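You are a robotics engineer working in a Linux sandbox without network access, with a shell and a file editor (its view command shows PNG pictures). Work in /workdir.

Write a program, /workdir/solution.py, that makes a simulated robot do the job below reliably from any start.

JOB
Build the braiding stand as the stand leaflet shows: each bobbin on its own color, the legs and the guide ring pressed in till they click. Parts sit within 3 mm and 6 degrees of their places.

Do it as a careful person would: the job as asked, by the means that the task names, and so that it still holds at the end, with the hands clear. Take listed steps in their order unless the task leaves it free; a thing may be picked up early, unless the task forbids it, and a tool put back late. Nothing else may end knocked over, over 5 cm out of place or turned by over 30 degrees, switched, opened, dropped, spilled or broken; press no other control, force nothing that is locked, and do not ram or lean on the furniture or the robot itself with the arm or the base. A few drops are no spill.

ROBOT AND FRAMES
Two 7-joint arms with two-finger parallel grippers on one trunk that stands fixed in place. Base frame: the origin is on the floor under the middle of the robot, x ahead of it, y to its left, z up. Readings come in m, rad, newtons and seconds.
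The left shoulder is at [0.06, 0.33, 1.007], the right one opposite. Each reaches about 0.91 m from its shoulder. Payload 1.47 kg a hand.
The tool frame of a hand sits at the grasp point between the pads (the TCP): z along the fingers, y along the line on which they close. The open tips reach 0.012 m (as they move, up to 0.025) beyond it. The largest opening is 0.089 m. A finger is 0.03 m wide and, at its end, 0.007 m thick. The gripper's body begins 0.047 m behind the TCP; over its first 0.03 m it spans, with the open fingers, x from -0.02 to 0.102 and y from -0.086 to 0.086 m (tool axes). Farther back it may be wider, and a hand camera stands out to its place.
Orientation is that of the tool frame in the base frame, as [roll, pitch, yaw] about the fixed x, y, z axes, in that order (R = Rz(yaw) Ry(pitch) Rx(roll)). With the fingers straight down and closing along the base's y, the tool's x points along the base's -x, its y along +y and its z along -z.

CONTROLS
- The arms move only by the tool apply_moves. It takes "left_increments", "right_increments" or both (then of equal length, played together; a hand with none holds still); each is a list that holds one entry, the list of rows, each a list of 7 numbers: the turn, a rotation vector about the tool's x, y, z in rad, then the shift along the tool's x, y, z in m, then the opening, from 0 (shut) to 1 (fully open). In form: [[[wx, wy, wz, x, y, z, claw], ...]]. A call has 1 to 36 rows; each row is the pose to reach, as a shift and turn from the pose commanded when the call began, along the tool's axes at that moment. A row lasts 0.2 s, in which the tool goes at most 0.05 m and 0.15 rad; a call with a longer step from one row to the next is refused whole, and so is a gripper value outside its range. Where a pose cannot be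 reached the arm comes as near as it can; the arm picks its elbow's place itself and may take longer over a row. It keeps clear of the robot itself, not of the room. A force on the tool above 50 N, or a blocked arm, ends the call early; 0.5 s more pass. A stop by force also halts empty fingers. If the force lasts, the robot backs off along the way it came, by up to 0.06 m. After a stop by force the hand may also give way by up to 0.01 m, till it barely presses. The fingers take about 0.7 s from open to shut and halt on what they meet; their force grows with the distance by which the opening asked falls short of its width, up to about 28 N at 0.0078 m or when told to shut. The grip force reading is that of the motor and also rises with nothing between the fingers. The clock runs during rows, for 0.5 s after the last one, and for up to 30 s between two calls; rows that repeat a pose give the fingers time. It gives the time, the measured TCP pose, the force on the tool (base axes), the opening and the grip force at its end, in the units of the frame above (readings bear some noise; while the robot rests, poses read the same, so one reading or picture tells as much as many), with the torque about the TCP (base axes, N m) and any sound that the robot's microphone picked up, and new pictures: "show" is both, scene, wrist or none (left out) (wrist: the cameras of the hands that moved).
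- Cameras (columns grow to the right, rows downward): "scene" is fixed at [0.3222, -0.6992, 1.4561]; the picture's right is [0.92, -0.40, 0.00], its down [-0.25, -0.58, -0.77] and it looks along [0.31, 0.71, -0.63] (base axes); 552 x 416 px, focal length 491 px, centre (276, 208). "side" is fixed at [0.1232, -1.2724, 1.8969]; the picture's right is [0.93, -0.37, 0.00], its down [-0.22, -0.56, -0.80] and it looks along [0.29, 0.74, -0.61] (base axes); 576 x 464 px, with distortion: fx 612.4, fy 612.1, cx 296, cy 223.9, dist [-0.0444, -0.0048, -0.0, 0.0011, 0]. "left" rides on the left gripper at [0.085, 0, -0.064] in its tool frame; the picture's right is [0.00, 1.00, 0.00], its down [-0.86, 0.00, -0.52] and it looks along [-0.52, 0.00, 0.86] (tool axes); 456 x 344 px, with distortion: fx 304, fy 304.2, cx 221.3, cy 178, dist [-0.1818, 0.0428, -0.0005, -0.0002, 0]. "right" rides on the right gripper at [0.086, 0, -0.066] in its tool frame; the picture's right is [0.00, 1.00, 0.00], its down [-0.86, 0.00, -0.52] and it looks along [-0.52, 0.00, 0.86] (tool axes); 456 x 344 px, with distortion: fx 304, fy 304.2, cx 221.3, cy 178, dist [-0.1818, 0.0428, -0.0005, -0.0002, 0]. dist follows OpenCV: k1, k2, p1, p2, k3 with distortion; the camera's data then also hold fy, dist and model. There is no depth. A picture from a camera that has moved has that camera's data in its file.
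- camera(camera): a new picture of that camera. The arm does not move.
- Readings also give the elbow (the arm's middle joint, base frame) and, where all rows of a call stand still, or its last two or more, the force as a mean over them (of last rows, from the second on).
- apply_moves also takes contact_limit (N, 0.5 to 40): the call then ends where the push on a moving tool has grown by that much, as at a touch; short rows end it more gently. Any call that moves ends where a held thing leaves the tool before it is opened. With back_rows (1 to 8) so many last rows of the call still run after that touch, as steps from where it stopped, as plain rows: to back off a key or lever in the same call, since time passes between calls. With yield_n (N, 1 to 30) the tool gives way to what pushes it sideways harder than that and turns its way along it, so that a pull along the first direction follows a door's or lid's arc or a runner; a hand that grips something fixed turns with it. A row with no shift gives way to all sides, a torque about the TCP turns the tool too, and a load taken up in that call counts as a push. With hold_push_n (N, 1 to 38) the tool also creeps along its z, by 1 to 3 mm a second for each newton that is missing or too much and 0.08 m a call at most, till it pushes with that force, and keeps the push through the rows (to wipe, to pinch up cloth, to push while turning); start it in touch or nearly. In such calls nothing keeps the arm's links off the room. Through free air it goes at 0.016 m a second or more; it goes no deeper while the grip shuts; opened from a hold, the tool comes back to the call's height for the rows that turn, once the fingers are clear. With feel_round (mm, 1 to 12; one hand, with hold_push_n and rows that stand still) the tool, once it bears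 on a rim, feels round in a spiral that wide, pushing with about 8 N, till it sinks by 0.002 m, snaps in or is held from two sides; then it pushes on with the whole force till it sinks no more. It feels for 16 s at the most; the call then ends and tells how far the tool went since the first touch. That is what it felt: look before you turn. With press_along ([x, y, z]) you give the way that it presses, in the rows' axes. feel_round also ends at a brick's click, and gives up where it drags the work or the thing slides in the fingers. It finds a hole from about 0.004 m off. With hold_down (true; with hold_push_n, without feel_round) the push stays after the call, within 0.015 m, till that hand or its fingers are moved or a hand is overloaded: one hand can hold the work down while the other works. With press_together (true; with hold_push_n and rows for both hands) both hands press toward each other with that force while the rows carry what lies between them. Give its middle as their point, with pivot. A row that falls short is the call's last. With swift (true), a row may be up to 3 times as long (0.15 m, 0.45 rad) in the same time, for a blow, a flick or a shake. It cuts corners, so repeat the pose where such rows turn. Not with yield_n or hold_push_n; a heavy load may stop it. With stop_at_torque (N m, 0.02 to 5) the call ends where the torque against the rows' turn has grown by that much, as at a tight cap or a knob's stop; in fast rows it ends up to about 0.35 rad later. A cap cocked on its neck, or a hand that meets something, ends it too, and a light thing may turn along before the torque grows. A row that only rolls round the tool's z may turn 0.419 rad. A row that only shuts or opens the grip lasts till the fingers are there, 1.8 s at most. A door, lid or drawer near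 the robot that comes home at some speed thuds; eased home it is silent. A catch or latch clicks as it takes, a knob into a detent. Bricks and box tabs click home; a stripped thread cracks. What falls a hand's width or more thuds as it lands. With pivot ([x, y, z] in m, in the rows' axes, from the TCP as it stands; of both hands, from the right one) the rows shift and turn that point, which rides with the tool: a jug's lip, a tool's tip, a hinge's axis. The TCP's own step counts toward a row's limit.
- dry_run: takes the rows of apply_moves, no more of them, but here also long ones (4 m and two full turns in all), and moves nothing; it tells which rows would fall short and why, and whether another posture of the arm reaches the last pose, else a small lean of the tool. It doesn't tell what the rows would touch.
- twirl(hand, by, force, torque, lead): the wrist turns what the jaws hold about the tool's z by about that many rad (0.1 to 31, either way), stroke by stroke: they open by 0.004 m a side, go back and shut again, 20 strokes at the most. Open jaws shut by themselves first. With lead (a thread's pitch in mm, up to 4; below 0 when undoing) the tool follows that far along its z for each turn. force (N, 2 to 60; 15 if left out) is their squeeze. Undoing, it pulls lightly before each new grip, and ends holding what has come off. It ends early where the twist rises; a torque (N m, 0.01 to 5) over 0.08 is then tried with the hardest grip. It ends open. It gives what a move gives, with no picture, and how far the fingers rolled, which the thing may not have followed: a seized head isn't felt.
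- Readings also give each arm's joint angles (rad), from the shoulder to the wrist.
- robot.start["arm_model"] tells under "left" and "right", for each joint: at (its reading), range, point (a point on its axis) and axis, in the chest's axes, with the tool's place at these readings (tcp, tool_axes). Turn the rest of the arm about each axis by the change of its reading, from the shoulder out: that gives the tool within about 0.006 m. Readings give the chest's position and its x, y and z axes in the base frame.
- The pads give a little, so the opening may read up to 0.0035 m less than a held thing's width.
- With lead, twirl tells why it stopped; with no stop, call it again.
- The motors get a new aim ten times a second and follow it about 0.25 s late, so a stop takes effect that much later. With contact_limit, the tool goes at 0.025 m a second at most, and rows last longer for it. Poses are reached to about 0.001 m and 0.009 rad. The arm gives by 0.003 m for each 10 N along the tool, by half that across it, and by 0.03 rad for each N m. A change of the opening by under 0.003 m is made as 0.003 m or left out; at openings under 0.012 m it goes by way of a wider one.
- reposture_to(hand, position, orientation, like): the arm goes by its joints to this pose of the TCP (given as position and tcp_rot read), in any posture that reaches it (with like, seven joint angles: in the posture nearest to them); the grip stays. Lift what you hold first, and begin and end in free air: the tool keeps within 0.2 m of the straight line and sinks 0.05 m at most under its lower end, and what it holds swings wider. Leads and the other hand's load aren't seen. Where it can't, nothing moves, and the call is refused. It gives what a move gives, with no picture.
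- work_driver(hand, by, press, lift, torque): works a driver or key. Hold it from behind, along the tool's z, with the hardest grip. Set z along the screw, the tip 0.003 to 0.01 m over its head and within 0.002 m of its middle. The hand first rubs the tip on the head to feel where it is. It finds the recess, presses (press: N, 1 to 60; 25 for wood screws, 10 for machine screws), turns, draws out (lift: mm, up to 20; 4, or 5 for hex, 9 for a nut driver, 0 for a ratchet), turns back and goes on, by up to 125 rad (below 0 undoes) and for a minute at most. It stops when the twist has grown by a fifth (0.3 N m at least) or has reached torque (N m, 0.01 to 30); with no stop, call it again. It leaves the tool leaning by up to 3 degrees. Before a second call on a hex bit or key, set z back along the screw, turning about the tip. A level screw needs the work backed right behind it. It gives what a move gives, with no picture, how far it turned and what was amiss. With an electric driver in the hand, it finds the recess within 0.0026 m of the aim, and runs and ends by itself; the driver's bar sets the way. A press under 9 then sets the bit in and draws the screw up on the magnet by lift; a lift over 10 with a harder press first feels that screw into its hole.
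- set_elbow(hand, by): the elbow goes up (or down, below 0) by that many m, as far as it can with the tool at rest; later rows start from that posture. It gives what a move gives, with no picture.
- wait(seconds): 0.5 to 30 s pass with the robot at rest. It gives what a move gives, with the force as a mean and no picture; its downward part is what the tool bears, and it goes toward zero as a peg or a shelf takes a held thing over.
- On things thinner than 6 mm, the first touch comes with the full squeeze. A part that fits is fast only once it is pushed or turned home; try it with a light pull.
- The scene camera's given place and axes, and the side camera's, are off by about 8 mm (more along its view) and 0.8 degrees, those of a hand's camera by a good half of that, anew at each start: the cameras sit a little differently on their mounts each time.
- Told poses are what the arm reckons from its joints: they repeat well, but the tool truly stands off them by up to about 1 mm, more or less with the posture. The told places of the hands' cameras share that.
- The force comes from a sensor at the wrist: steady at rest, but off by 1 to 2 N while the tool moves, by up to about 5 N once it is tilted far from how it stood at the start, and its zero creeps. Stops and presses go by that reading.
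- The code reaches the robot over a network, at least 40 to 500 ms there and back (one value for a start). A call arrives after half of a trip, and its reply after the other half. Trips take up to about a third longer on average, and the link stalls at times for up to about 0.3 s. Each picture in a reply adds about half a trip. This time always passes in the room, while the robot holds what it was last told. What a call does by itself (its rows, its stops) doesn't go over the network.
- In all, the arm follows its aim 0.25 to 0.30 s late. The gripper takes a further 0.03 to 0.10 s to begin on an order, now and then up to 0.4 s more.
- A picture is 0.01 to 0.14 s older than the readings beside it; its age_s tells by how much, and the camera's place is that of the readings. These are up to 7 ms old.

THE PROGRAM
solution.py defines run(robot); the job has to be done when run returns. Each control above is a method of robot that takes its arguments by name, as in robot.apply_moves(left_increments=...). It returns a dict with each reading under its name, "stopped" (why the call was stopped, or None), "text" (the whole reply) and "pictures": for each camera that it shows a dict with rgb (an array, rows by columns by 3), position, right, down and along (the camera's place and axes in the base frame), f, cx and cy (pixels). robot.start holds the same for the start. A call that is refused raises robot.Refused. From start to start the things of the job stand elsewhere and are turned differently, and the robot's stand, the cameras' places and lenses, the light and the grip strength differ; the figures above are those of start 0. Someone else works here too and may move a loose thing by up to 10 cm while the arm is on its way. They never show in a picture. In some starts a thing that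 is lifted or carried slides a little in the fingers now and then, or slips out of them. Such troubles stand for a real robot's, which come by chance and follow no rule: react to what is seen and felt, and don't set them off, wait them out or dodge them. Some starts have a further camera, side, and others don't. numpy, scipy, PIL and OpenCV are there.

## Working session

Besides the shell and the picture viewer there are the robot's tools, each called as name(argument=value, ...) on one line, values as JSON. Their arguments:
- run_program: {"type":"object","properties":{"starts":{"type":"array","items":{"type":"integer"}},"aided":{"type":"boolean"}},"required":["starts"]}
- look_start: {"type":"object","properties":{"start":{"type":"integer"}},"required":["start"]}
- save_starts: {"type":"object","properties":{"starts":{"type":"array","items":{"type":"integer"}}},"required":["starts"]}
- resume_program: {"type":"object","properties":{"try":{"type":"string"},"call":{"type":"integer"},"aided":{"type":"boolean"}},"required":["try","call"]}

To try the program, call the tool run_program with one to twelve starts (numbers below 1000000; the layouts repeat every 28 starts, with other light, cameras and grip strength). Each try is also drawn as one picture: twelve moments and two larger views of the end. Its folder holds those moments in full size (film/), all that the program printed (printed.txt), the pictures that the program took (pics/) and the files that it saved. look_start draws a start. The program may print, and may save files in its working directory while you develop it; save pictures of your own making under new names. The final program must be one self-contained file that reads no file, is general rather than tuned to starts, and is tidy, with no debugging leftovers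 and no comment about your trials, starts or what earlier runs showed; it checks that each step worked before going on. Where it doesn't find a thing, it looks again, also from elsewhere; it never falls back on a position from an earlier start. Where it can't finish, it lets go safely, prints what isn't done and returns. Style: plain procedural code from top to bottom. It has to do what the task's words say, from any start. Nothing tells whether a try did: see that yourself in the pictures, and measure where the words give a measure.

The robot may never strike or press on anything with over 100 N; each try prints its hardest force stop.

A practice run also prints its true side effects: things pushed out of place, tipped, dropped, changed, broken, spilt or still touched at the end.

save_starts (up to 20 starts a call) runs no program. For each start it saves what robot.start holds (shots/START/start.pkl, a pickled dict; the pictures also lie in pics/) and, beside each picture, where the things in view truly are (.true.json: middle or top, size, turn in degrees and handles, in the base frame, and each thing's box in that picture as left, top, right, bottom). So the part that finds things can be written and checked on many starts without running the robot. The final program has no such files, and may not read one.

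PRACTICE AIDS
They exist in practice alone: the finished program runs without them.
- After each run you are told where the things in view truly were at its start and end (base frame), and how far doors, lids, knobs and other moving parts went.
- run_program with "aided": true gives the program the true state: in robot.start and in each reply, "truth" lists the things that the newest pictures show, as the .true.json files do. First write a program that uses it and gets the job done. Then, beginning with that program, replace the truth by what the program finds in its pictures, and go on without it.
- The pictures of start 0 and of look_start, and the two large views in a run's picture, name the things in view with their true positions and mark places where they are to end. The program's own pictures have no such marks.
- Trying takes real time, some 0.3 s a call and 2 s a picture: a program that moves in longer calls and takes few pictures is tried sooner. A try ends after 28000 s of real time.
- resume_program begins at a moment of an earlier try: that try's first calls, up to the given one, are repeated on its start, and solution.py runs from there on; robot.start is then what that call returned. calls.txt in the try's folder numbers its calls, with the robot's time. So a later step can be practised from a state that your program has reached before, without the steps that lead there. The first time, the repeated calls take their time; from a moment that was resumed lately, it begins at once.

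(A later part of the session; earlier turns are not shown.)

```bash
cd /workdir && ls && wc -l src/*.py && cat src/p1.py
```

```text
body.py
cal0.npy
colours.pkl
dev.py
kin.py
lib0.py
lib1.py
m1.py
m2.py
m3.py
mont.py
pics
runs
shots
solution.py
src
start0
t1.py
t2.py
t3.py
t4.py
t5.py
t6.py
t7.py
t8.py
tr.py
v
vis0.py
   36 src/dev_collect.py
   17 src/dev_rec.py
   16 src/dev_survey.py
  224 src/p1.py
  183 src/p2.py
  181 src/p3.py
  165 src/p4.py
  117 src/p5.py
  939 total
"""Builds the braiding stand in the leaflet's order: weights, bobbins, legs, top, guide ring.

Lengths are in m. A pose is a 4x4 matrix in the robot's base frame; a part's pose sits at its
middle with z along its axis. The stand's frame sits in the middle of the base's upper face,
with x toward the red spot and y toward the green one.
"""
import itertools

import cv2
import numpy as np
from scipy.ndimage import gaussian_filter, maximum_filter
from scipy.spatial.transform import Rotation
from scipy.special import expit

UP = np.array([0.0, 0.0, 1.0])
FLIP = np.diag([1.0, -1.0, -1.0, 1.0])
HANDS = ('left', 'right')
FULL_OPENING = 0.089
REACH = 0.641  # from the shoulder to the middle of the wrist

# The kit, in the stand's frame.
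SPOTS = {'red': (0.066, 0.0), 'green': (0.0, 0.066), 'yellow': (-0.066, 0.0), 'blue': (0.0, -0.066)}
SPOT_RADIUS = 0.0213
SOCKETS = [(0.036, -0.036), (0.036, 0.036), (-0.036, -0.036), (-0.036, 0.036)]
TABLE_Z, BOARD_Z, WALL_Y = -0.0308, -0.0228, 0.59
BOARD_MIDDLE, BOARD_HALF = np.array([-0.04, 0.0]), np.array([0.165, 0.325])
RACK_PLACES = [(x, 0.17, 0.052) for x in (-0.13, -0.07, -0.01, 0.05)]
TOP_PLACE = (0.02, -0.225, -0.0003)
FIXTURES = (  # boxes: middle and half sizes
    [((-0.04, 0.0, -0.0268), (0.165, 0.325, 0.004)),
     ((0.0, 0.0, -0.0114), (0.092, 0.092, 0.0114)),
     ((-0.04, 0.17, -0.0138), (0.118, 0.018, 0.009))]
    + [((0.02, -0.225 + y, -0.0148), (0.05, 0.005, 0.008)) for y in (-0.037, 0.037)]
    + [((x, y, -0.0168), (0.02, 0.02, 0.006)) for x in (-0.082, 0.082) for y in (-0.082, 0.082)])

# The parts.
#   stack  cylinders (radius, from, to, material)     bores  (x, y, radius), seen on both ends
#   width  what the fingers close on                  grip   the point (y, z) that they pinch
#   entry  height above its seat where it engages     flips  whether either end may be up
PARTS = {
    'large weight': dict(stack=[(0.020, -0.007, 0.007, 'brass')], bores=[(0, 0, 0.0036)],
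                         width=0.040, grip=(0, 0), entry=0.033, flips=True),
    'small weight': dict(stack=[(0.014, -0.007, 0.007, 'brass')], bores=[(0, 0, 0.0036)],
                         width=0.028, grip=(0, 0), entry=0.019, flips=True),
    'top': dict(stack=[(0.070, -0.0065, 0.0065, 'wood')],
                bores=[(0, 0, 0.0217)] + [(x, y, 0.0043) for x, y in SOCKETS],
                width=0.054, grip=(0.0433, 0), entry=0.0125, flips=True),
    'ring': dict(stack=[(0.021, -0.0105, 0.0025, 'black'), (0.027, 0.0025, 0.0085, 'black'),
                        (0.025, 0.0085, 0.0105, 'gloss')], bores=[(0, 0, 0.0175)], funnel=(0.020, 0.0025),
                 width=0.054, grip=(0, 0.0065), entry=0.013, flips=False)}
BOBBINS = [colour + ' bobbin' for colour in SPOTS]
PARTS.update({name: dict(stack=[(0.015, -0.018, -0.013, 'wood'), (0.0137, -0.013, 0.013, name.split()[0]),
                                (0.015, 0.013, 0.018, 'wood')], bores=[(0, 0, 0.0036)],
                         width=0.030, grip=(0, 0), entry=0.022, flips=True) for name in BOBBINS})
LEGS = ['leg %d' % number for number in (1, 2, 3, 4)]
PARTS.update({name: dict(stack=[(0.0046, -0.071, -0.058, 'wood'), (0.0079, -0.058, 0.058, 'wood'),
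                                (0.0036, 0.058, 0.071, 'wood')], bores=[],
                         width=0.016, grip=(0, 0.038), entry=0.0135, flips=False) for name in LEGS})

# The middle of each part in the finished stand, in the leaflet's order.
SEATS = {'large weight': (0, 0, 0.007), 'small weight': (0, 0, 0.021),
         **{name: (*spot, 0.018) for name, spot in zip(BOBBINS, SPOTS.values())},
         **{name: (*socket, 0.0572) for name, socket in zip(LEGS, SOCKETS)},
         'top': (0, 0, 0.122), 'ring': (0, 0, 0.126)}

# The materials' hues (from, to, in degrees) and their least chroma.
HUES = {'red': (-36, -5, 0.62), 'wood': (-62, -42, 0.3), 'brass': (-90, -59, 0.27), 'yellow': (-85, -59, 0.55),
        'green': (-160, -85, 0.25), 'blue': (55, 140, 0.2)}
LEAST_MERIT = 0.45


class Setback(Exception):
    """A step did not work; the message tells what was amiss."""


# ---------------------------------------------------------------- geometry

def pose(place=(0, 0, 0), turn=(0, 0, 0)):
    """The pose at a place, turned by a rotation vector."""
    result = np.eye(4)
    result[:3, :3] = cv2.Rodrigues(np.array(turn, float))[0]
    result[:3, 3] = place
    return result


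def inverse(frame):
    return np.linalg.inv(frame)


def moved(frame, points):
    """Points given in a frame (or in each of many frames), in the frame's parent."""
    return np.asarray(points, float) @ np.swapaxes(frame[..., :3, :3], -1, -2) + frame[..., None, :3, 3]


def shifted(frame, shift):
    result = frame.copy()
    result[..., :3, 3] += shift
    return result


def norm(vectors):
    return np.linalg.norm(vectors, axis=-1)


def unit(vectors):
    return vectors / (norm(vectors)[..., None] + 1e-12)


def turn_of(frame):
    return Rotation.from_matrix(frame[:3, :3]).as_rotvec()


def angle_between(a, b):
    return float(np.arccos(np.clip(a @ b, -1, 1)))


def wrapped(angle):
    return (angle + np.pi) % (2 * np.pi) - np.pi


def hand_pose(heading, tilt):
    """Fingers down, the camera toward a heading; a tilt above 0 swings the tips toward the camera's side."""
    return pose(turn=heading * UP) @ pose(turn=(0, -tilt, 0)) @ FLIP


def height_of(name):
    stack = PARTS[name]['stack']
    return stack[-1][2] - stack[0][1]


def radius_of(name):
    return max(piece[0] for piece in PARTS[name]['stack'])


def box(frame, half):
    return inverse(frame), np.array(half, float), False


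def cylinder(frame, radius, low, high):
    return inverse(frame @ pose((0, 0, (low + high) / 2))), np.array([radius, radius, (high - low) / 2]), True


def part_solids(name, frame):
    return [cylinder(frame, *piece[:3]) for piece in PARTS[name]['stack']]


def fixture_solids(stand):
    pins = [cylinder(stand @ pose((x, y, 0)), 0.0028, 0, 0.022) for x, y in SPOTS.values()]
    return [box(stand @ pose(middle), half) for middle, half in FIXTURES] + pins + [cylinder(stand, 0.0028, 0, 0.033)]


def distance_to(solids, points):
    """How far each point is from the nearest solid; below 0 inside."""
    points = np.asarray(points, np.float32)
    flat = points.reshape(-1, 3).T
    nearest = np.full(flat.shape[1], 1.0, np.float32)
    for to_local, half, is_round in solids:
        to_local, half = to_local.astype(np.float32), half.astype(np.float32)
        local = np.abs(to_local[:3, :3] @ flat + to_local[:3, 3:])
        if is_round:
            over = np.stack([np.sqrt(local[0] ** 2 + local[1] ** 2) - half[0], local[2] - half[2]])
        else:
            over = local - half[:, None]
        outside = np.sqrt((np.maximum(over, 0) ** 2).sum(0))
        nearest = np.minimum(nearest, outside + np.minimum(over.max(0), 0))
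    return nearest.reshape(points.shape[:-1])


def hidden(solids, points, eye, grown=0.0):
    """Whether a solid, grown by that much, stands between each point and the eye."""
    result = np.zeros(len(points), bool)
    for to_local, half, is_round in solids:
        start = moved(to_local, points)
        way = moved(to_local, [eye]) - start + 1e-12
        half = half + grown
        first, second = (-half - start) / way, (half - start) / way
        enter, leave = np.minimum(first, second).max(1), np.maximum(first, second).min(1)
        if is_round:
            a, b = (way[:, :2] ** 2).sum(1), (start[:, :2] * way[:, :2]).sum(1)
            root = np.sqrt(np.maximum(b * b - a * ((start[:, :2] ** 2).sum(1) - half[0] ** 2), 0))
            enter, leave = np.maximum(enter, (-b - root) / a), np.minimum(leave, (-b + root) / a)
        result |= (np.maximum(enter, 0) < np.minimum(leave, 1))
    return result


def ground_height(stand, points):
    """The height of the table, board, base, rack or rail under each point."""
    local = moved(inverse(stand), points)[..., :2]
    height = np.full(local.shape[:-1], TABLE_Z)
    for middle, half in FIXTURES:
        over = (np.abs(local - middle[:2]) <= half[:2]).all(-1)
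        height = np.where(over, np.maximum(height, middle[2] + half[2]), height)
    return height + stand[2, 3]


# ---------------------------------------------------------------- the hand's shape

def tip_reach(opening):
    """How far the fingertips stand beyond the tool point; they swing on links."""
    return np.sqrt(0.055 ** 2 - (opening / 2 - 0.009) ** 2) - 0.030


def finger_solids(tool, opening):
    tip, side = tip_reach(opening), opening / 2
    pieces = [((side + 0.004, tip - 0.02), (0.015, 0.004, 0.02)),
              ((side + 0.008, tip - 0.03), (0.008, 0.007, 0.022)),
              ((side + 0.014, tip - 0.056), (0.015, 0.016, 0.016))]
    return [box(tool @ pose((0, sign * y, z)), half) for sign in (-1, 1) for (y, z), half in pieces]


def hand_balls(opening):
    """Balls (x, y, z, radius) that cover the hand; all but those of the pads include a margin."""
    tip, side = tip_reach(opening), opening / 2
    half = [(x, side + 0.004, tip - back, 0.004) for x in (-0.0115, 0, 0.0115) for back in (0.004, 0.013, 0.024, 0.035)]
    half += [(0, side + 0.008, tip - back, 0.008) for back in (0.017, 0.028)]
    half += [(x, side + 0.008, tip - 0.048, 0.011) for x in (-0.008, 0.008)]
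    half += [(0, 0.042 + 0.37 * opening, tip - 0.072, 0.016), (0, 0.028, -0.066, 0.026),
             (-0.012, 0.042, -0.056, 0.013), (0.012, 0.042, -0.056, 0.013),
             (0, 0.022, -0.10, 0.036), (0, 0.012, -0.14, 0.044)]
    middle = [(0, 0, -0.066, 0.026), (0, 0, -0.18, 0.052), (0, 0, -0.24, 0.052),
              (0.091, 0, -0.077, 0.028), (0.055, 0, -0.105, 0.016), (-0.044, 0, -0.098, 0.031)]
    return np.array(half + [(x, -y, z, radius) for x, y, z, radius in half] + middle)
```

```bash
cd /workdir && cat src/p2.py
```

```text
# ---------------------------------------------------------------- pictures

def make_view(picture):
    """A picture with its camera's pose as told and as calibrated."""
    told = pose(picture['position'])
    told[:3, :3] = Rotation.from_matrix(np.array([picture[k] for k in ('right', 'down', 'along')]).T).as_matrix()
    return dict(told=told, camera=told, fingers=[], lens=np.array(picture.get('dist', np.zeros(5)), float),
                focal=np.array([picture['f'], picture.get('fy', picture['f'])]),
                centre=np.array([picture['cx'], picture['cy']]),
                image=cv2.GaussianBlur(np.asarray(picture['rgb'], np.float32), (0, 0), 0.7))


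def pixels(view, points):
    """Where points, given in the camera's frame, fall in its picture."""
    depth = np.maximum(points[..., 2], 1e-3)
    x, y = np.clip(points[..., 0] / depth, -1.3, 1.3), np.clip(points[..., 1] / depth, -1.3, 1.3)
    k1, k2, p1, p2, k3 = view['lens']
    r2 = x * x + y * y
    gain = 1 + r2 * (k1 + r2 * (k2 + r2 * k3))
    return np.stack([x * gain + 2 * p1 * x * y + p2 * (r2 + 2 * x * x),
                     y * gain + 2 * p2 * x * y + p1 * (r2 + 2 * y * y)], -1) * view['focal'] + view['centre']


def project(view, points):
    return pixels(view, moved(inverse(view['camera']), points))


def rays(view, places):
    """The directions, in the base frame, in which the camera sees these pixels."""
    flat = cv2.undistortPoints(((np.array(places) - view['centre']) / view['focal'])[:, None], np.eye(3), view['lens'])
    return np.c_[flat[:, 0], np.ones(len(flat))] @ view['camera'][:3, :3].T


def in_picture(view, places, border=3):
    rows, columns = view['image'].shape[:2]
    return (places > border).all(-1) & (places < (columns - border - 1, rows - border - 1)).all(-1)


def sample(image, places):
    return cv2.remap(image, places.astype(np.float32), None, cv2.INTER_LINEAR, borderMode=cv2.BORDER_REPLICATE)


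def circle(x, y, z, radius):
    """Points and tangents of a level circle."""
    angles = np.linspace(0, 2 * np.pi, int(np.clip(radius * 3000, 16, 120)), endpoint=False)
    cos, sin = np.cos(angles), np.sin(angles)
    return np.c_[x + radius * cos, y + radius * sin, z + 0 * cos, -sin, cos, 0 * cos]


def outline(name, eye):
    """Points and tangents of the edges that the base or a part shows to an eye, in its own frame."""
    if name == 'base':
        return np.vstack([circle(x, y, 0, SPOT_RADIUS) for x, y in SPOTS.values()]
                         + [circle(x, y, 0, 0.0052) for x, y in SOCKETS])
    part, away, edges = PARTS[name], np.hypot(eye[0], eye[1]), []
    for radius, low, high, _ in part['stack']:
        edges += [circle(0, 0, low, radius), circle(0, 0, high, radius)]
        if away > 1.5 * radius and high - low > 0.003:
            for angle in np.arctan2(eye[1], eye[0]) + np.arccos(radius / away) * np.array([-1, 1]):
                edges.append([(radius * np.cos(angle), radius * np.sin(angle), z, 0, 0, 1)
                              for z in np.arange(low + 0.001, high, 0.002)])
    edges = np.vstack(edges)
    edges = [edges[~hidden(part_solids(name, np.eye(4)), edges[:, :3], eye, -0.0001)]]
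    near = np.copysign(height_of(name) / 2, eye[2])
    if abs(eye[2]) > abs(near) + 0.2 * away:
        far = -near
        if 'funnel' in part and near > 0:
            edges.append(circle(0, 0, near, part['funnel'][0]))
            near -= part['funnel'][1]
        for x, y, radius in part['bores']:
            edges.append(circle(x, y, near, radius))
            if radius > 0.01:
                bottom = circle(x, y, far, radius)
                mouth = bottom[:, :2] + (eye - bottom[:, :3])[:, :2] * (near - far) / (eye[2] - far)
                edges.append(bottom[norm(mouth) < radius - 0.001])
    return np.vstack(edges)


def shown_edges(view, name, in_camera, blockers):
    """The edge points in view: in the model's frame, in the picture, and the direction across each."""
    edges, eye = outline(name, inverse(in_camera)[:3, 3]), view['camera'][:3, 3]
    places, points = pixels(view, moved(in_camera, edges[:, :3])), moved(view['camera'] @ in_camera, edges[:, :3])
    seen = (in_picture(view, places) & ~hidden(blockers, points, eye, -0.0003)
            & ~hidden(view['fingers'], points, eye, 0.0008))
    edges, places = edges[seen], places[seen]
    along = unit(pixels(view, moved(in_camera, edges[:, :3] + 1e-4 * edges[:, 3:])) - places)
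    return edges[:, :3], places, np.c_[along[:, 1], -along[:, 0]]


def match_edges(view, name, in_camera, blockers, reach):
    """For each edge point that the camera can see: the picture's edge within reach pixels across it."""
    points, places, across = shown_edges(view, name, in_camera, blockers)
    if not len(points):
        return points, places, across, np.zeros(0)
    along = np.c_[-across[:, 1], across[:, 0]]
    steps = np.arange(-reach - 2, reach + 2.01, 0.25)
    colours = sum(sample(view['image'], (places + side * along)[:, None] + steps[:, None] * across[:, None])
                  for side in (-1, 0, 1)) / 3
    slope, steps = norm(colours[:, 8:] - colours[:, :-8]), steps[4:-4]
    crest = np.zeros_like(slope)
    crest[:, 1:-1] = slope[:, 1:-1] * (slope[:, 1:-1] >= np.maximum(slope[:, 2:], slope[:, :-2]))
    best = (np.sqrt(crest) * np.exp(-0.5 * (steps / reach) ** 2)).argmax(1)
    strength = crest[np.arange(len(best)), best]
    weights = np.maximum(slope - 0.7 * strength[:, None], 0) * (np.abs(steps - steps[best, None]) < 1.1)
    offset = (weights @ steps) / (weights.sum(1) + 1e-9)
    noise = 2.5 + 0.025 * colours.mean((1, 2))
    return points, places + offset[:, None] * across, across, np.clip((strength / noise - 1) / 2, 0, 1)


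def align(name, views, in_camera, spread, blockers, reaches):
    """Finds the unknowns for which the model, placed by in_camera(unknowns, view), lies on the pictures' edges.

    spread tells how far each unknown may be expected from 0. Also gives the share of edges met in each view.
    """
    spread = np.array(spread, float)
    scaled = np.zeros(len(spread))
    for reach in reaches:
        matches = [match_edges(view, name, in_camera(scaled * spread, view), blockers, reach) for view in views]
        trust = np.concatenate([match[3] for match in matches])

        def misses(values):
            return np.concatenate([((pixels(view, moved(in_camera(values * spread, view), points)) - found)
                                    * across).sum(1) for view, (points, found, across, _) in zip(views, matches)])

        start = misses(scaled)
        slopes = np.array([(misses(scaled + 0.01 * axis) - start) / 0.01 for axis in np.eye(len(spread))]).T
        step = np.zeros(len(spread))
        for _ in range(6):
            weighted = slopes.T * trust / (1 + ((start + slopes @ step) / (0.25 * reach)) ** 2)
            step = -np.linalg.solve(weighted @ slopes + np.eye(len(spread)), weighted @ start + scaled)
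        scaled = scaled + step
    met = np.split(trust * np.exp(-0.5 * (misses(scaled) / 0.7) ** 2), np.cumsum([len(m[3]) for m in matches])[:-1])
    return scaled * spread, [share.sum() / max(len(share), 25) for share in met]


def fit(name, frame, views, spread, blockers, reaches=(6, 4, 3, 2, 2)):
    """Corrects a pose by the pictures; spread is along and about the base's axes."""
    def corrected(change):
        return pose(frame[:3, 3] + change[:3], change[3:]) @ shifted(frame, -frame[:3, 3])

    change, shares = align(name, views, lambda change, view: inverse(view['camera']) @ corrected(change),
                           spread, blockers, reaches)
    return corrected(change), shares


def spot_blobs(view, colour):
    """The larger blobs of a spot's colour, as their pixels."""
    hue, saturation, value = np.moveaxis(cv2.cvtColor(view['image'] / 255, cv2.COLOR_RGB2HSV), -1, 0)
    middle, width, least = {'red': (9, 13, 0.68), 'yellow': (48, 11, 0.6), 'green': (112, 35, 0.3),
                            'blue': (228, 17, 0.4)}[colour]
    mask = (np.abs((hue - middle + 180) % 360 - 180) < width) & (saturation > least) & (value > 0.15)
    count, labels, stats, _ = cv2.connectedComponentsWithStats(mask.astype(np.uint8))
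    largest = sorted(range(1, count), key=lambda k: -stats[k, cv2.CC_STAT_AREA])[:5]
    return [np.argwhere(labels == k)[:, ::-1].astype(np.float32) for k in largest if stats[k, cv2.CC_STAT_AREA] > 40]


def spot_base(view):
    """The stand's frame from three or four of the coloured spots in one picture, or None."""
    seen = {}
    for colour in SPOTS:
        seen[colour] = [None]
        for blob in spot_blobs(view, colour):
            ways = rays(view, cv2.convexHull(blob)[:, 0])
            if len(ways) > 4 and (ways[:, 2] < -0.2).all():
                moments = cv2.moments((ways[:, :2] / -ways[:, 2:] * 1000).astype(np.float32))
                seen[colour].append((complex(moments['m10'], moments['m01']) / (moments['m00'] + 1e-9) / 1000,
                                     np.sqrt(moments['m00'] / np.pi) / 1000))
    best, least = None, 0.012
    for blobs in itertools.product(*seen.values()):
        used = [(complex(*SPOTS[colour]), *blob) for colour, blob in zip(SPOTS, blobs) if blob]
        if len(used) < 3:
            continue
        model, found, radii = np.array(used).T
        (factor, middle), *_ = np.linalg.lstsq(np.c_[model, np.ones(len(model))], found, rcond=None)
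        drop = 1 / (abs(factor) + 1e-9)
        error = (np.abs(factor * model + middle - found).max() * drop + 0.004 * (4 - len(used))
                 + np.abs(radii.real * drop - SPOT_RADIUS).mean())
        place = view['camera'][:3, 3] + drop * np.array([middle.real, middle.imag, -1])
        if error < least and 0.55 < place[2] < 0.95:
            best, least = pose(place, np.angle(factor) * UP), error
    return best
```

```bash
cd /workdir && cat src/p3.py
```

```text
# ---------------------------------------------------------------- finding parts

def visible(view, points, blockers):
    eye = view['camera'][:3, 3]
    return (in_picture(view, project(view, points)) & ~hidden(view['fingers'], points, eye, 0.003)
            & ~hidden(blockers, points, eye))


def board_colour(views, stand):
    """The colour in which a camera sees the lit board."""
    grid = np.mgrid[-1:1:24j, -1:1:48j].reshape(2, -1).T * BOARD_HALF * 0.95 + BOARD_MIDDLE
    points = moved(stand, np.c_[grid, np.full(len(grid), BOARD_Z)])
    points = points[ground_height(stand, points) < points[:, 2] + 0.002]
    colours = np.vstack([sample(view['image'], project(view, points)[None])[0][visible(view, points, [])]
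                         for view in views])
    low, high = np.percentile(colours[:, 2], (55, 90))
    return np.median(colours[(colours[:, 2] >= low) & (colours[:, 2] <= high)], 0)


def likeness(view, material):
    """For each pixel, from 0 to 1, how much it looks like a material. Colours are taken against the board's."""
    if material not in view:
        red, green, blue = np.moveaxis(np.log(view['image'] / view['board'] + 0.06), -1, 0)
        chroma, hue = np.hypot(red - green, blue - green), np.degrees(np.arctan2(blue - green, red - green))
        if material == 'black':
            size = int(0.06 * view['focal'][0] / (view['camera'][2, 3] - view['table']))
            around = cv2.morphologyEx(green, cv2.MORPH_CLOSE, np.ones((size, size)))
            fits = expit((0.24 - chroma) / 0.03) * expit((around - green - 0.36) / 0.1)
        else:
            low, high, least = HUES[material]
            fits = expit((hue - low) / 2) * expit((high - hue) / 2) * expit((chroma / least - 1) * 8)
        view[material] = fits.astype(np.float32)
    return view[material]


def silhouette(name, frame, eye):
    """Points of a screen through a part's middle, and which piece the eye sees there: -1 is just beside the part."""
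    solids, stack = part_solids(name, frame), PARTS[name]['stack']
    size, pitch = np.hypot(radius_of(name), height_of(name) / 2) + 0.005, max(radius_of(name) / 9, 0.0025)
    way = unit(frame[:3, 3] - eye)
    across = unit(np.cross(way, (0.8, 0.6, 0)))
    grid = np.mgrid[-size:size:pitch, -size:size:pitch].reshape(2, -1).T
    points = frame[:3, 3] + grid @ np.array([across, np.cross(way, across)])
    points = points[hidden(solids, 2 * points - eye, eye, 0.002 + pitch)]
    behind, pieces = 2 * points - eye, np.full(len(points), -1)
    upper_end_shows = bool(way @ frame[:3, 2] < 0)
    for k in range(len(stack))[::1 if upper_end_shows else -1]:
        pieces[hidden([solids[k]], behind, eye)] = k
    for _, _, radius in PARTS[name]['bores'][:1]:
        mouth = stack[-1][2] if upper_end_shows else stack[0][1]
        keep = ~hidden([cylinder(frame, radius, mouth - 1e-4, mouth + 1e-4)], behind, eye)
        points, pieces = points[keep], pieces[keep]
    return points, pieces


def colour_match(name, frame, shifts, views, blockers):
    """For each shift of a part's pose: how well the colours fill its shape and stop at its outline, up to 1."""
    materials = {k: piece[3] for k, piece in enumerate(PARTS[name]['stack']) if piece[3] != 'gloss'}
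    sums, counts = np.zeros((2, len(shifts))), np.zeros((2, 1))
    for view in views:
        points, pieces = silhouette(name, frame, view['camera'][:3, 3])
        seen = visible(view, points + radius_of(name) * unit(view['camera'][:3, 3] - points), blockers)
        if not seen.any():
            continue
        places, pieces = project(view, points[seen] + shifts[:, None]), pieces[seen]
        fits = {material: sample(likeness(view, material), places) for material in set(materials.values())}
        sums[0] += sum(fits[material][:, pieces == k].sum(1) for k, material in materials.items())
        sums[1] += np.max(list(fits.values()), 0)[:, pieces < 0].sum(1)
        counts += [[np.isin(pieces, list(materials)).sum()], [(pieces < 0).sum()]]
    inside, beside = sums / np.maximum(counts, 40)
    return inside - (0.3 if name == 'ring' else 0.8) * beside


def direction_match(name, frame, shifts, views, blockers, blur):
    """For each shift of a part's pose: how well the pictures' edges, blurred by that many m, run along its own."""
    total, count = np.zeros(len(shifts)), 0
    for view in views:
        width = max(0.5, round(2 * blur * view['focal'][0] / norm((frame - view['camera'])[:3, 3])) / 2)
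        if width not in view:
            down, right = np.gradient(np.log(view['image'] + 12), axis=(0, 1))
            doubled = np.dstack([(right ** 2 - down ** 2).sum(2), (2 * right * down).sum(2)])
            view[width] = cv2.GaussianBlur(doubled / (norm(doubled)[..., None] + 0.004), (0, 0), width)
        points, _, across = shown_edges(view, name, inverse(view['camera']) @ frame, blockers)
        if len(points):
            found = sample(view[width], project(view, moved(frame, points) + shifts[:, None]))
            total += (found * np.c_[across[:, 0] ** 2 - across[:, 1] ** 2, 2 * across.prod(1)]).sum((1, 2))
            count += len(points)
    return total / max(count, 60)


def resting_heights(name, frame, places, stand):
    """The height of a part's middle where, turned like that, it rests on what lies under each place."""
    skin = np.vstack([circle(0, 0, z, radius * share)[::2, :3] for radius, low, high, _ in PARTS[name]['stack']
                      for z in np.linspace(low, high, 2 + int((high - low) / 0.015)) for share in (1, 0.6)])
    skin = skin @ frame[:3, :3].T
    return (ground_height(stand, places[:, None] + skin) - skin[:, 2]).max(1)


def attitudes(name, uneven):
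    """The ways in which a part may be turned at rest: on an end, on its side, or leaning over an edge."""
    part, long = PARTS[name], height_of(name) > 2 * radius_of(name)
    tilts = [np.pi / 2] * long + ([0.27, 0.55] + [1.1] * long) * uneven
    if name in LEGS:
        tilts = [np.pi / 2] + [np.pi / 2 - 0.15, np.pi / 2 + 0.15] * uneven
    turns = np.linspace(0, 2 * np.pi, 36 if name in LEGS else 12, endpoint=False)
    frames = [np.eye(4)] + [pose(turn=turn * UP) @ pose(turn=(0, tilt, 0)) for tilt in tilts for turn in turns]
    return frames if part['flips'] or name in LEGS else frames + [frame @ FLIP for frame in frames]


def colour_peaks(name, views, stand, blockers):
    """The places on the table where the views agree on a patch of a part's main colour."""
    stack, pitch = PARTS[name]['stack'][:2], 0.005
    grid = np.moveaxis(np.mgrid[-0.27:0.28:pitch, -0.56:0.56:pitch, 0:1], 0, -1)
    points = moved(stand, grid.reshape(-1, 3))
    points[:, 2] = ground_height(stand, points) + min(radius_of(name), height_of(name) / 2)
    coloured = blockers + [cylinder(stand @ pose((x, y, 0)), SPOT_RADIUS, -0.001, 0) for x, y in SPOTS.values()]
    votes, counts, main = np.zeros((3, len(points)))
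    for view in views:
        eye, seen, places = view['camera'][:3, 3], visible(view, points, []), project(view, points)[None]
        fits = np.array([sample(likeness(view, piece[3]), places)[0] for piece in stack])
        lit = np.flatnonzero(seen & (fits.max(0) > 0.05))
        seen[lit] = ~hidden(coloured, 2 * points[lit] - eye, eye, 0.002)
        votes, counts, main = votes + fits.max(0) * seen, counts + seen, np.maximum(main, fits[-1] * seen)
    votes, main = (votes / (counts + 0.7)).reshape(grid.shape[:2]), main.reshape(grid.shape[:2])
    size = np.sqrt(radius_of(name) * max(radius_of(name), height_of(name) / 2)) / pitch
    votes = gaussian_filter(votes, 0.6 * size) - gaussian_filter(votes, 2 * size)
    votes *= np.minimum(8 * gaussian_filter(main, size), 1)
    peaks = np.flatnonzero((votes == maximum_filter(votes, int(2 * size) + 1)) & (votes > 0.3 * votes.max() + 0.01))
    return points[peaks[np.argsort(-votes.ravel()[peaks])][:5]]


def judge(name, frame, views, blockers, spread):
    """Fits a pose to the pictures' edges. Gives its merit, up to 1, and the fitted pose."""
    scale = max(view['focal'][0] / norm((frame - view['camera'])[:3, 3]) for view in views)
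    reaches = np.maximum(np.array([0.0025, 0.002, 0.001, 0.0006]) * scale, 1.5).round(1)
    turns = np.arange(18) * np.pi / 36 if name == 'top' else [0]
    fits = [fit(name, frame @ pose(turn=turn * UP), views, spread, blockers, reaches) for turn in turns]
    frame, shares = max(fits, key=lambda result: sum(result[1]))
    here = name, frame, np.zeros((1, 3)), views, blockers
    return (np.mean(shares) + direction_match(*here, 0)[0] + colour_match(*here)[0]) / 3, frame


def views_of(place, views, blockers):
    """The views that show a place, nearest first."""
    showing = [view for view in views if visible(view, place + [[0, 0, 0.012]], blockers)[0]]
    return sorted(showing, key=lambda view: norm(view['camera'][:3, 3] - place))


def search_near(name, place, views, stand, blockers):
    """The best pose for a part that rests near a place, and its merit."""
    views = views_of(place, views, blockers)
    if not views:
        return 0.0, None
    window = max(0.015, 0.35 * height_of(name))
    places = place + np.mgrid[-window:window + 1e-4:0.003, -window:window + 1e-4:0.003, 0:1].reshape(3, -1).T
    uneven = bool(np.ptp(ground_height(stand, place + circle(0, 0, 0, window + radius_of(name))[:, :3])) > 0.003)
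    guesses = []
    for frame in attitudes(name, uneven):
        places[:, 2] = resting_heights(name, frame, places, stand)
        middle = places[len(places) // 2]
        around = name, shifted(frame, middle), places - middle, views[:3], blockers
        scores = colour_match(*around) + 2 * direction_match(*around, 0.0012)
        guesses.append((scores.max(), shifted(frame, places[scores.argmax()])))
    guesses = guesses[:1] + sorted(guesses[1:], key=lambda guess: -guess[0])[:5]
    spread = (0.003, 0.003, 0.0015) + (0.15 if uneven else 0.03,) * 2 + (0.15,)
    return max((judge(name, frame, views, blockers, spread) for _, frame in guesses), key=lambda result: result[0])


def find_parts(names, views, stand, known):
    """Searches the whole table for these parts; the best matches claim their places first."""
    blockers = [solid for name, frame in known.items() for solid in part_solids(name, frame)]
    matches = [(*search_near(name, place, views, stand, blockers), name)
               for name in names for place in colour_peaks(name, views, stand, blockers)]
    found = {}
    for merit, frame, name in sorted(matches, key=lambda match: -match[0]):
        if merit > LEAST_MERIT and name not in found and distance_to(blockers, frame[:3, 3]) > 0.005:
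            found[name] = frame
            blockers = blockers + part_solids(name, frame)
    return found
```

```bash
cd /workdir && cat src/p4.py src/p5.py src/dev_rec.py src/dev_survey.py
```

```text
# ---------------------------------------------------------------- moving

def measured(job, hand):
    reading = job['reading']
    frame = pose(reading[hand + '_position'])
    frame[:3, :3] = Rotation.from_euler('xyz', reading[hand + '_tcp_rot']).as_matrix()
    return frame


def opening_of(job, hand):
    return job['reading'][hand + '_opening']


def force_on(job, hand):
    reading = job['reading']
    return np.array(reading.get(hand + '_mean force', reading[hand + '_contact_force']), float)


def rows_for(job, hand, poses):
    steps = [inverse(job['aim'][hand]) @ frame for frame in poses]
    claw = float(np.clip(job['claw'][hand] / FULL_OPENING, 0, 1))
    return {hand + '_increments': [[[*turn_of(step).tolist(), *step[:3, 3].tolist(), claw] for step in steps]]}


def send(job, hand, poses, loaded=False, **options):
    """Plays poses as rows and keeps track of the commanded pose. Gives the reason for a stop, or None."""
    reading = job['reading'] = job['robot'].apply_moves(**rows_for(job, hand, poses), **options)
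    job['clicks'] += any(word in str(reading.get('heard')) for word in ('snap', 'click'))
    lag = inverse(poses[-1]) @ measured(job, hand)
    if reading['stopped'] or (not loaded and (norm(lag[:3, 3]) > 0.0025 or norm(turn_of(lag)) > 0.015)):
        job['aim'][hand] = measured(job, hand)
    else:
        share = 0.0 if loaded else 0.25
        job['aim'][hand] = poses[-1] @ pose(share * lag[:3, 3], share * turn_of(lag))
    return reading['stopped']


def heading_of(job, hand, tools):
    """The wrist's turn about the upright, 0 with the camera on the side away from the shoulder."""
    away = tools[..., :3, 3] - job['shoulder'][hand]
    twist = np.arctan2(tools[..., 1, 0] + tools[..., 0, 1], tools[..., 0, 0] - tools[..., 1, 1])
    outward = np.arctan2(away[..., 1], away[..., 0])
    turn = wrapped(twist - outward)
    return turn, outward + turn


def wrist_of(job, hand, tools):
    """The middle of the wrist; its last joints are offset from the tool's axis toward the shoulder."""
    axis = tools[..., :3, 2]
    flange = tools[..., :3, 3] - 0.247 * axis
    back = job['shoulder'][hand] - flange
    return flange + 0.076 * unit(back - (back * axis).sum(-1)[..., None] * axis)


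def reach_left(job, hand, tools):
    return REACH - norm(wrist_of(job, hand, tools) - job['shoulder'][hand])


def within_reach(job, hand, tools, spare=0.0):
    """The poses drawn level toward the shoulder, as far as the arm needs."""
    for _ in range(3):
        back = unit((job['shoulder'][hand] - wrist_of(job, hand, tools)) * (1, 1, 0))
        tools = shifted(tools, back * np.maximum(spare - reach_left(job, hand, tools), 0)[..., None])
    return tools


def obstacles(job, without=()):
    """All that the hand must keep clear of. The leaflet is a slope that rises behind the board and the parts."""
    stand = job['stand']
    foot = max([0.155] + [(inverse(stand) @ frame)[0, 3] + 0.028 for frame in job['parts'].values()])
    solids = fixture_solids(stand) + [
        box(stand @ pose((0.25, 0, TABLE_Z - 0.1)), (0.5, 1, 0.1)),
        box(stand @ pose((0, WALL_Y + 0.1, 0)), (1, 0.1, 1)),
        box(stand @ pose((foot, 0, TABLE_Z), (0, 0.52, 0)) @ pose((0.1, 0, 0.12)), (0.1, 1, 0.22))]
    return solids + [cylinder(frame, radius_of(name), -height_of(name) / 2, height_of(name) / 2)
                     for name, frame in job['parts'].items() if name not in without]


def held_balls(name, grasp):
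    """Balls that cover a held part, in the tool's frame; grasp is the part's pose in that frame."""
    radius, half = radius_of(name), height_of(name) / 2
    size = min(radius, half)
    rim = circle(0, 0, 0, radius - size)[::2, :2] if radius > size else np.zeros((1, 2))
    points = [(x, y, z) for x, y in rim for z in np.linspace(size - half, half - size, int(half / size + 0.9))]
    return np.c_[moved(grasp, points), np.full(len(points), size)]


def gaps(job, hand, tools, balls, solids):
    """For each pose, the free space around each ball and around the wrist."""
    points = np.concatenate([moved(tools, balls[:, :3]), wrist_of(job, hand, tools)[..., None, :]], -2)
    return distance_to(solids, points) - np.append(balls[:, 3], 0.075)


def between(job, hand, start, end, pace=0.04):
    """Poses on the straight way from one pose to another, with the wrist turning inside its range."""
    headings = [float(heading_of(job, hand, frame)[1]) for frame in (start, end)]
    swings = [turn_of(frame @ inverse(hand_pose(heading, 0))) for frame, heading in zip((start, end), headings)]
    turn = abs(headings[1] - headings[0]) + norm(swings[1] - swings[0])
    count = int(np.ceil(max(norm(end[:3, 3] - start[:3, 3]) / pace, turn / 0.14, 1e-6)))
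    return [pose(start[:3, 3] * (1 - t) + end[:3, 3] * t, swings[0] * (1 - t) + swings[1] * t)
            @ hand_pose(headings[0] * (1 - t) + headings[1] * t, 0) for t in np.arange(1, count + 1) / count]


def move(job, hand, end):
    """Goes straight to a pose through free air."""
    for _ in range(5):
        poses = between(job, hand, job['aim'][hand], end)
        stop = send(job, hand, poses[:20])
        if stop:
            raise Setback(stop)
        lag = inverse(end) @ measured(job, hand)
        if norm(lag[:3, 3]) < 0.003 and norm(turn_of(lag)) < 0.02:
            return
    raise Setback('the %s arm fell short of a pose' % hand)


def tuck_elbow(job, hand):
    """Brings an elbow that has swung out to the side back up, away from the wall."""
    shoulder = job['shoulder'][hand]
    side = unit(np.cross(UP, wrist_of(job, hand, job['aim'][hand]) - shoulder))
    swing = (job['reading'][hand + '_elbow'] - shoulder) @ side
    if swing > 0.045 or swing < -0.12:
        job['reading'] = job['robot'].set_elbow(hand=hand, by=0.1)
        job['aim'][hand] = measured(job, hand)


def travel(job, hand, goal):
    """Goes up, across and down to a pose, no higher than it takes to stay well clear of everything."""
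    start, (name, grasp) = job['aim'][hand], job['held'] or (None, None)
    balls = hand_balls(opening_of(job, hand))
    balls = np.vstack([balls, held_balls(name, grasp)]) if name else balls
    solids = obstacles(job, [name])
    least = min(0.004, gaps(job, hand, np.array([start, goal]), balls, solids).min() - 0.002)
    routes = []
    for lift, spare in itertools.product(np.arange(0, 0.27, 0.03), (0.002, 0.04)):
        height = max(start[2, 3], goal[2, 3]) + lift
        corners = [within_reach(job, hand, shifted(end, (height - end[2, 3]) * UP), spare) for end in (start, goal)]
        corners = [start, *corners, goal]
        poses = np.array([step for ends in zip(corners, corners[1:]) for step in between(job, hand, *ends, 0.012)])
        free = gaps(job, hand, poses, balls, solids).min(1)
        if free.min() > least and reach_left(job, hand, poses).min() > -0.005:
            routes.append((np.exp(-free / 0.008).sum() + 6 * lift + 5 * spare, corners))
    if not routes:
        raise Setback('no free way for the %s hand' % hand)
    corners = min(routes, key=lambda route: route[0])[1]
    if norm((corners[1] - start)[:3, 3]) > 0.004:
        move(job, hand, corners[1])
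    tuck_elbow(job, hand)
    if norm((corners[2] - goal)[:3, 3]) > 0.004:
        move(job, hand, corners[2])
    move(job, hand, goal)


def set_fingers(job, hand, opening):
    job['claw'][hand] = opening
    send(job, hand, [job['aim'][hand]], loaded=True)


def photograph(job, hand):
    view = make_view(job['robot'].camera(camera=hand)['pictures'][hand])
    view.update(hand=hand, camera=view['told'] @ job['mount'][hand], tool=measured(job, hand),
                fingers=finger_solids(measured(job, hand), opening_of(job, hand)))
    return view


# ---------------------------------------------------------------- looking around

def parking_pose(hand):
    return shifted(hand_pose(0, 0.2), (0.38, 0.31 if hand == 'left' else -0.38, 1.09))


def unfold(job):
    """Takes both arms by their joints into the resting posture: elbow up, wrist in the middle of its range."""
    waiting = list(HANDS)
    for hand in HANDS * 2:
        if hand in waiting:
            tool = parking_pose(hand)
            try:
                job['reading'] = job['robot'].reposture_to(
                    hand=hand, position=tool[:3, 3].tolist(), like=[0, -0.65, 0, 2.35, 0, 1.2, 0],
                    orientation=Rotation.from_matrix(tool[:3, :3]).as_euler('xyz').tolist())
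            except job['robot'].Refused:
                continue
            job['aim'][hand] = measured(job, hand)
            waiting.remove(hand)
    for hand in HANDS:
        move(job, hand, parking_pose(hand))


def gaze(job, hand, target, heading, tilt, distance):
    """The tool's pose with which its camera looks at a point from that far, or the nearest in reach."""
    tool = hand_pose(heading, tilt)
    lens = np.array([0.085, 0, -0.064]) + distance * np.array([-0.516, 0, 0.857])
    return within_reach(job, hand, shifted(tool, target - tool[:3, :3] @ lens), 0.01)


def use_hand(job, hand):
    """Parks the other hand, so that this one has the table to itself."""
    for other in HANDS:
        if other != hand and norm((job['aim'][other] - parking_pose(other))[:3, 3]) > 0.02:
            travel(job, other, parking_pose(other))


def find_base(job):
    """A first estimate of the stand's frame, from the start's pictures or else from a sweep over the table."""
    pictures = job['robot'].start['pictures']
    views = [make_view(pictures[camera]) for camera in HANDS if camera in pictures]
    sweep = [(hand, x, side * y) for x, y in ((0.62, 0.0), (0.6, 0.25), (0.8, 0.1), (0.45, 0.1))
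             for hand, side in zip(HANDS, (1, -1))]
    while True:
        for view in views:
            stand = spot_base(view)
            if stand is not None:
                return stand
        if not sweep:
            raise Setback('the base was not found')
        hand, x, y = sweep.pop(0)
        move(job, hand, gaze(job, hand, np.array([x, y, 0.76]), 0, 0.5, 0.42))
        views = [photograph(job, hand)]
        move(job, hand, parking_pose(hand))


def survey_poses(job, hand):
    """Views that together cover this hand's half of the table; the last three circle the base."""
    side = 1 if hand == 'left' else -1
    away = job['stand'][:3, 3] - job['shoulder'][hand]
    outward = np.arctan2(away[1], away[0])
    views = [(-0.09, 0.31, 0, 0.42, 0.40), (-0.04, 0.29, side * 1.4, 0.15, 0.34), (0.07, 0.27, 0, 0.7, 0.38),
             (-0.10, 0.08, 0, 0.42, 0.37),
             (0, 0, outward + side * 1.1, 0.25, 0.29), (0.04, 0, outward, 0.75, 0.31),
             (0, 0, outward - side * 0.9, 0.25, 0.29)]
    return [gaze(job, hand, job['stand'][:3, 3] + (x, side * y, -0.015), *rest) for x, y, *rest in views]


def survey(job, hand):
    use_hand(job, hand)
    views = []
    for tool in survey_poses(job, hand):
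        try:
            travel(job, hand, tool)
        except Setback as setback:
            print('a view was left out:', setback)
        views.append(photograph(job, hand))
    return views


def calibrate(job, hand, views):
    """Finds how this hand's camera sits on its mount, and where the base is, from views all round the base."""
    spotted = [(view, spot_base(view)) for view in views]
    spotted = [(view, stand) for view, stand in spotted if stand is not None]
    if len(spotted) < 2:
        raise Setback('the %s camera did not see the base often enough' % hand)
    stand = pose(np.median([stand[:3, 3] for _, stand in spotted], 0), turn_of(spotted[0][1])[2] * UP)

    def in_camera(change, view):
        return inverse(view['told'] @ pose(change[:3], change[3:6])) @ stand @ pose(change[6:9], change[9] * UP)

    spread = [0.004] * 3 + [0.008] * 3 + [0.01] * 3 + [0.02]
    change, shares = align('base', [view for view, _ in spotted], in_camera, spread, [], (12, 8, 5, 3, 2, 2))
    if np.median(shares) < 0.5:
        raise Setback('the %s camera could not be calibrated' % hand)
    job['mount'][hand] = pose(change[:3], change[3:6])
    for view in views:
        view['camera'] = view['told'] @ job['mount'][hand]
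    return stand @ pose(change[6:9], change[9] * UP)


def expected_parts(stand):
    """The legs in their rack and the top on its rails."""
    places = {**dict(zip(LEGS, RACK_PLACES)), 'top': TOP_PLACE}
    return {name: stand @ pose(place) for name, place in places.items()}


def new_job(robot):
    start = robot.start
    job = dict(robot=robot, reading=start, clicks=0, held=None, parts={}, done=[],
               claw={hand: FULL_OPENING for hand in HANDS}, mount={hand: np.eye(4) for hand in HANDS})
    job['aim'] = {hand: measured(job, hand) for hand in HANDS}
    job['shoulder'] = {hand: np.add(start['chest position'], start['arm_model'][hand]['point'][0]) for hand in HANDS}
    return job


import pickle
LOG=dict(views=[])
_photograph=photograph
def photograph(job,hand):
    robot=job['robot']; got={}
    class R:
        def camera(self,**k):
            got['r']=robot.camera(**k); return got['r']
    job['robot']=R()
    try: v=_photograph(job,hand)
    finally: job['robot']=robot
    import sys
    LOG['views'].append(dict(tag=sys._getframe(1).f_code.co_name,hand=hand,pic=got['r']['pictures'][hand],tool=measured(job,hand),opening=opening_of(job,hand),truth=got['r'].get('truth'),
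        q=job['reading'][hand+'_joint angles'],time=job['reading']['time'],parts=dict(job['parts']),stand=job.get('stand'),held=job['held'],mount=job['mount'][hand],done=list(job['done'])))
    return v
def dump(robot):
    LOG['truth']=robot.start.get('truth'); pickle.dump(LOG,open('data.pkl','wb'))
_send=send
def send(job,hand,poses,loaded=False,**o):
    r=_send(job,hand,poses,loaded,**o)
    if norm((measured(job,hand)-poses[-1])[:3,3])>.003 or 'short' in job['reading']['text']: print(job['reading']['text'][:300])
    LOG.setdefault('elb',[]).append((hand,job['reading']['time'],job['reading'][hand+'_elbow'],job['reading'][hand+'_position'],job['reading'][hand+'_joint angles']))
    return r
def run(robot):
    job=new_job(robot)
    try:
        unfold(job); print(job['reading']['time'],job['reading']['left_joint angles'],job['reading']['right_joint angles'])
        job['stand']=find_base(job); job['parts']=expected_parts(job['stand'])
        for h in HANDS:
            views=survey(job,h)
            job['stand']=calibrate(job,h,views); job['parts']=expected_parts(job['stand'])
        print('max elbow y',max(e[2][1] for e in LOG['elb']))
    finally: dump(robot)
```

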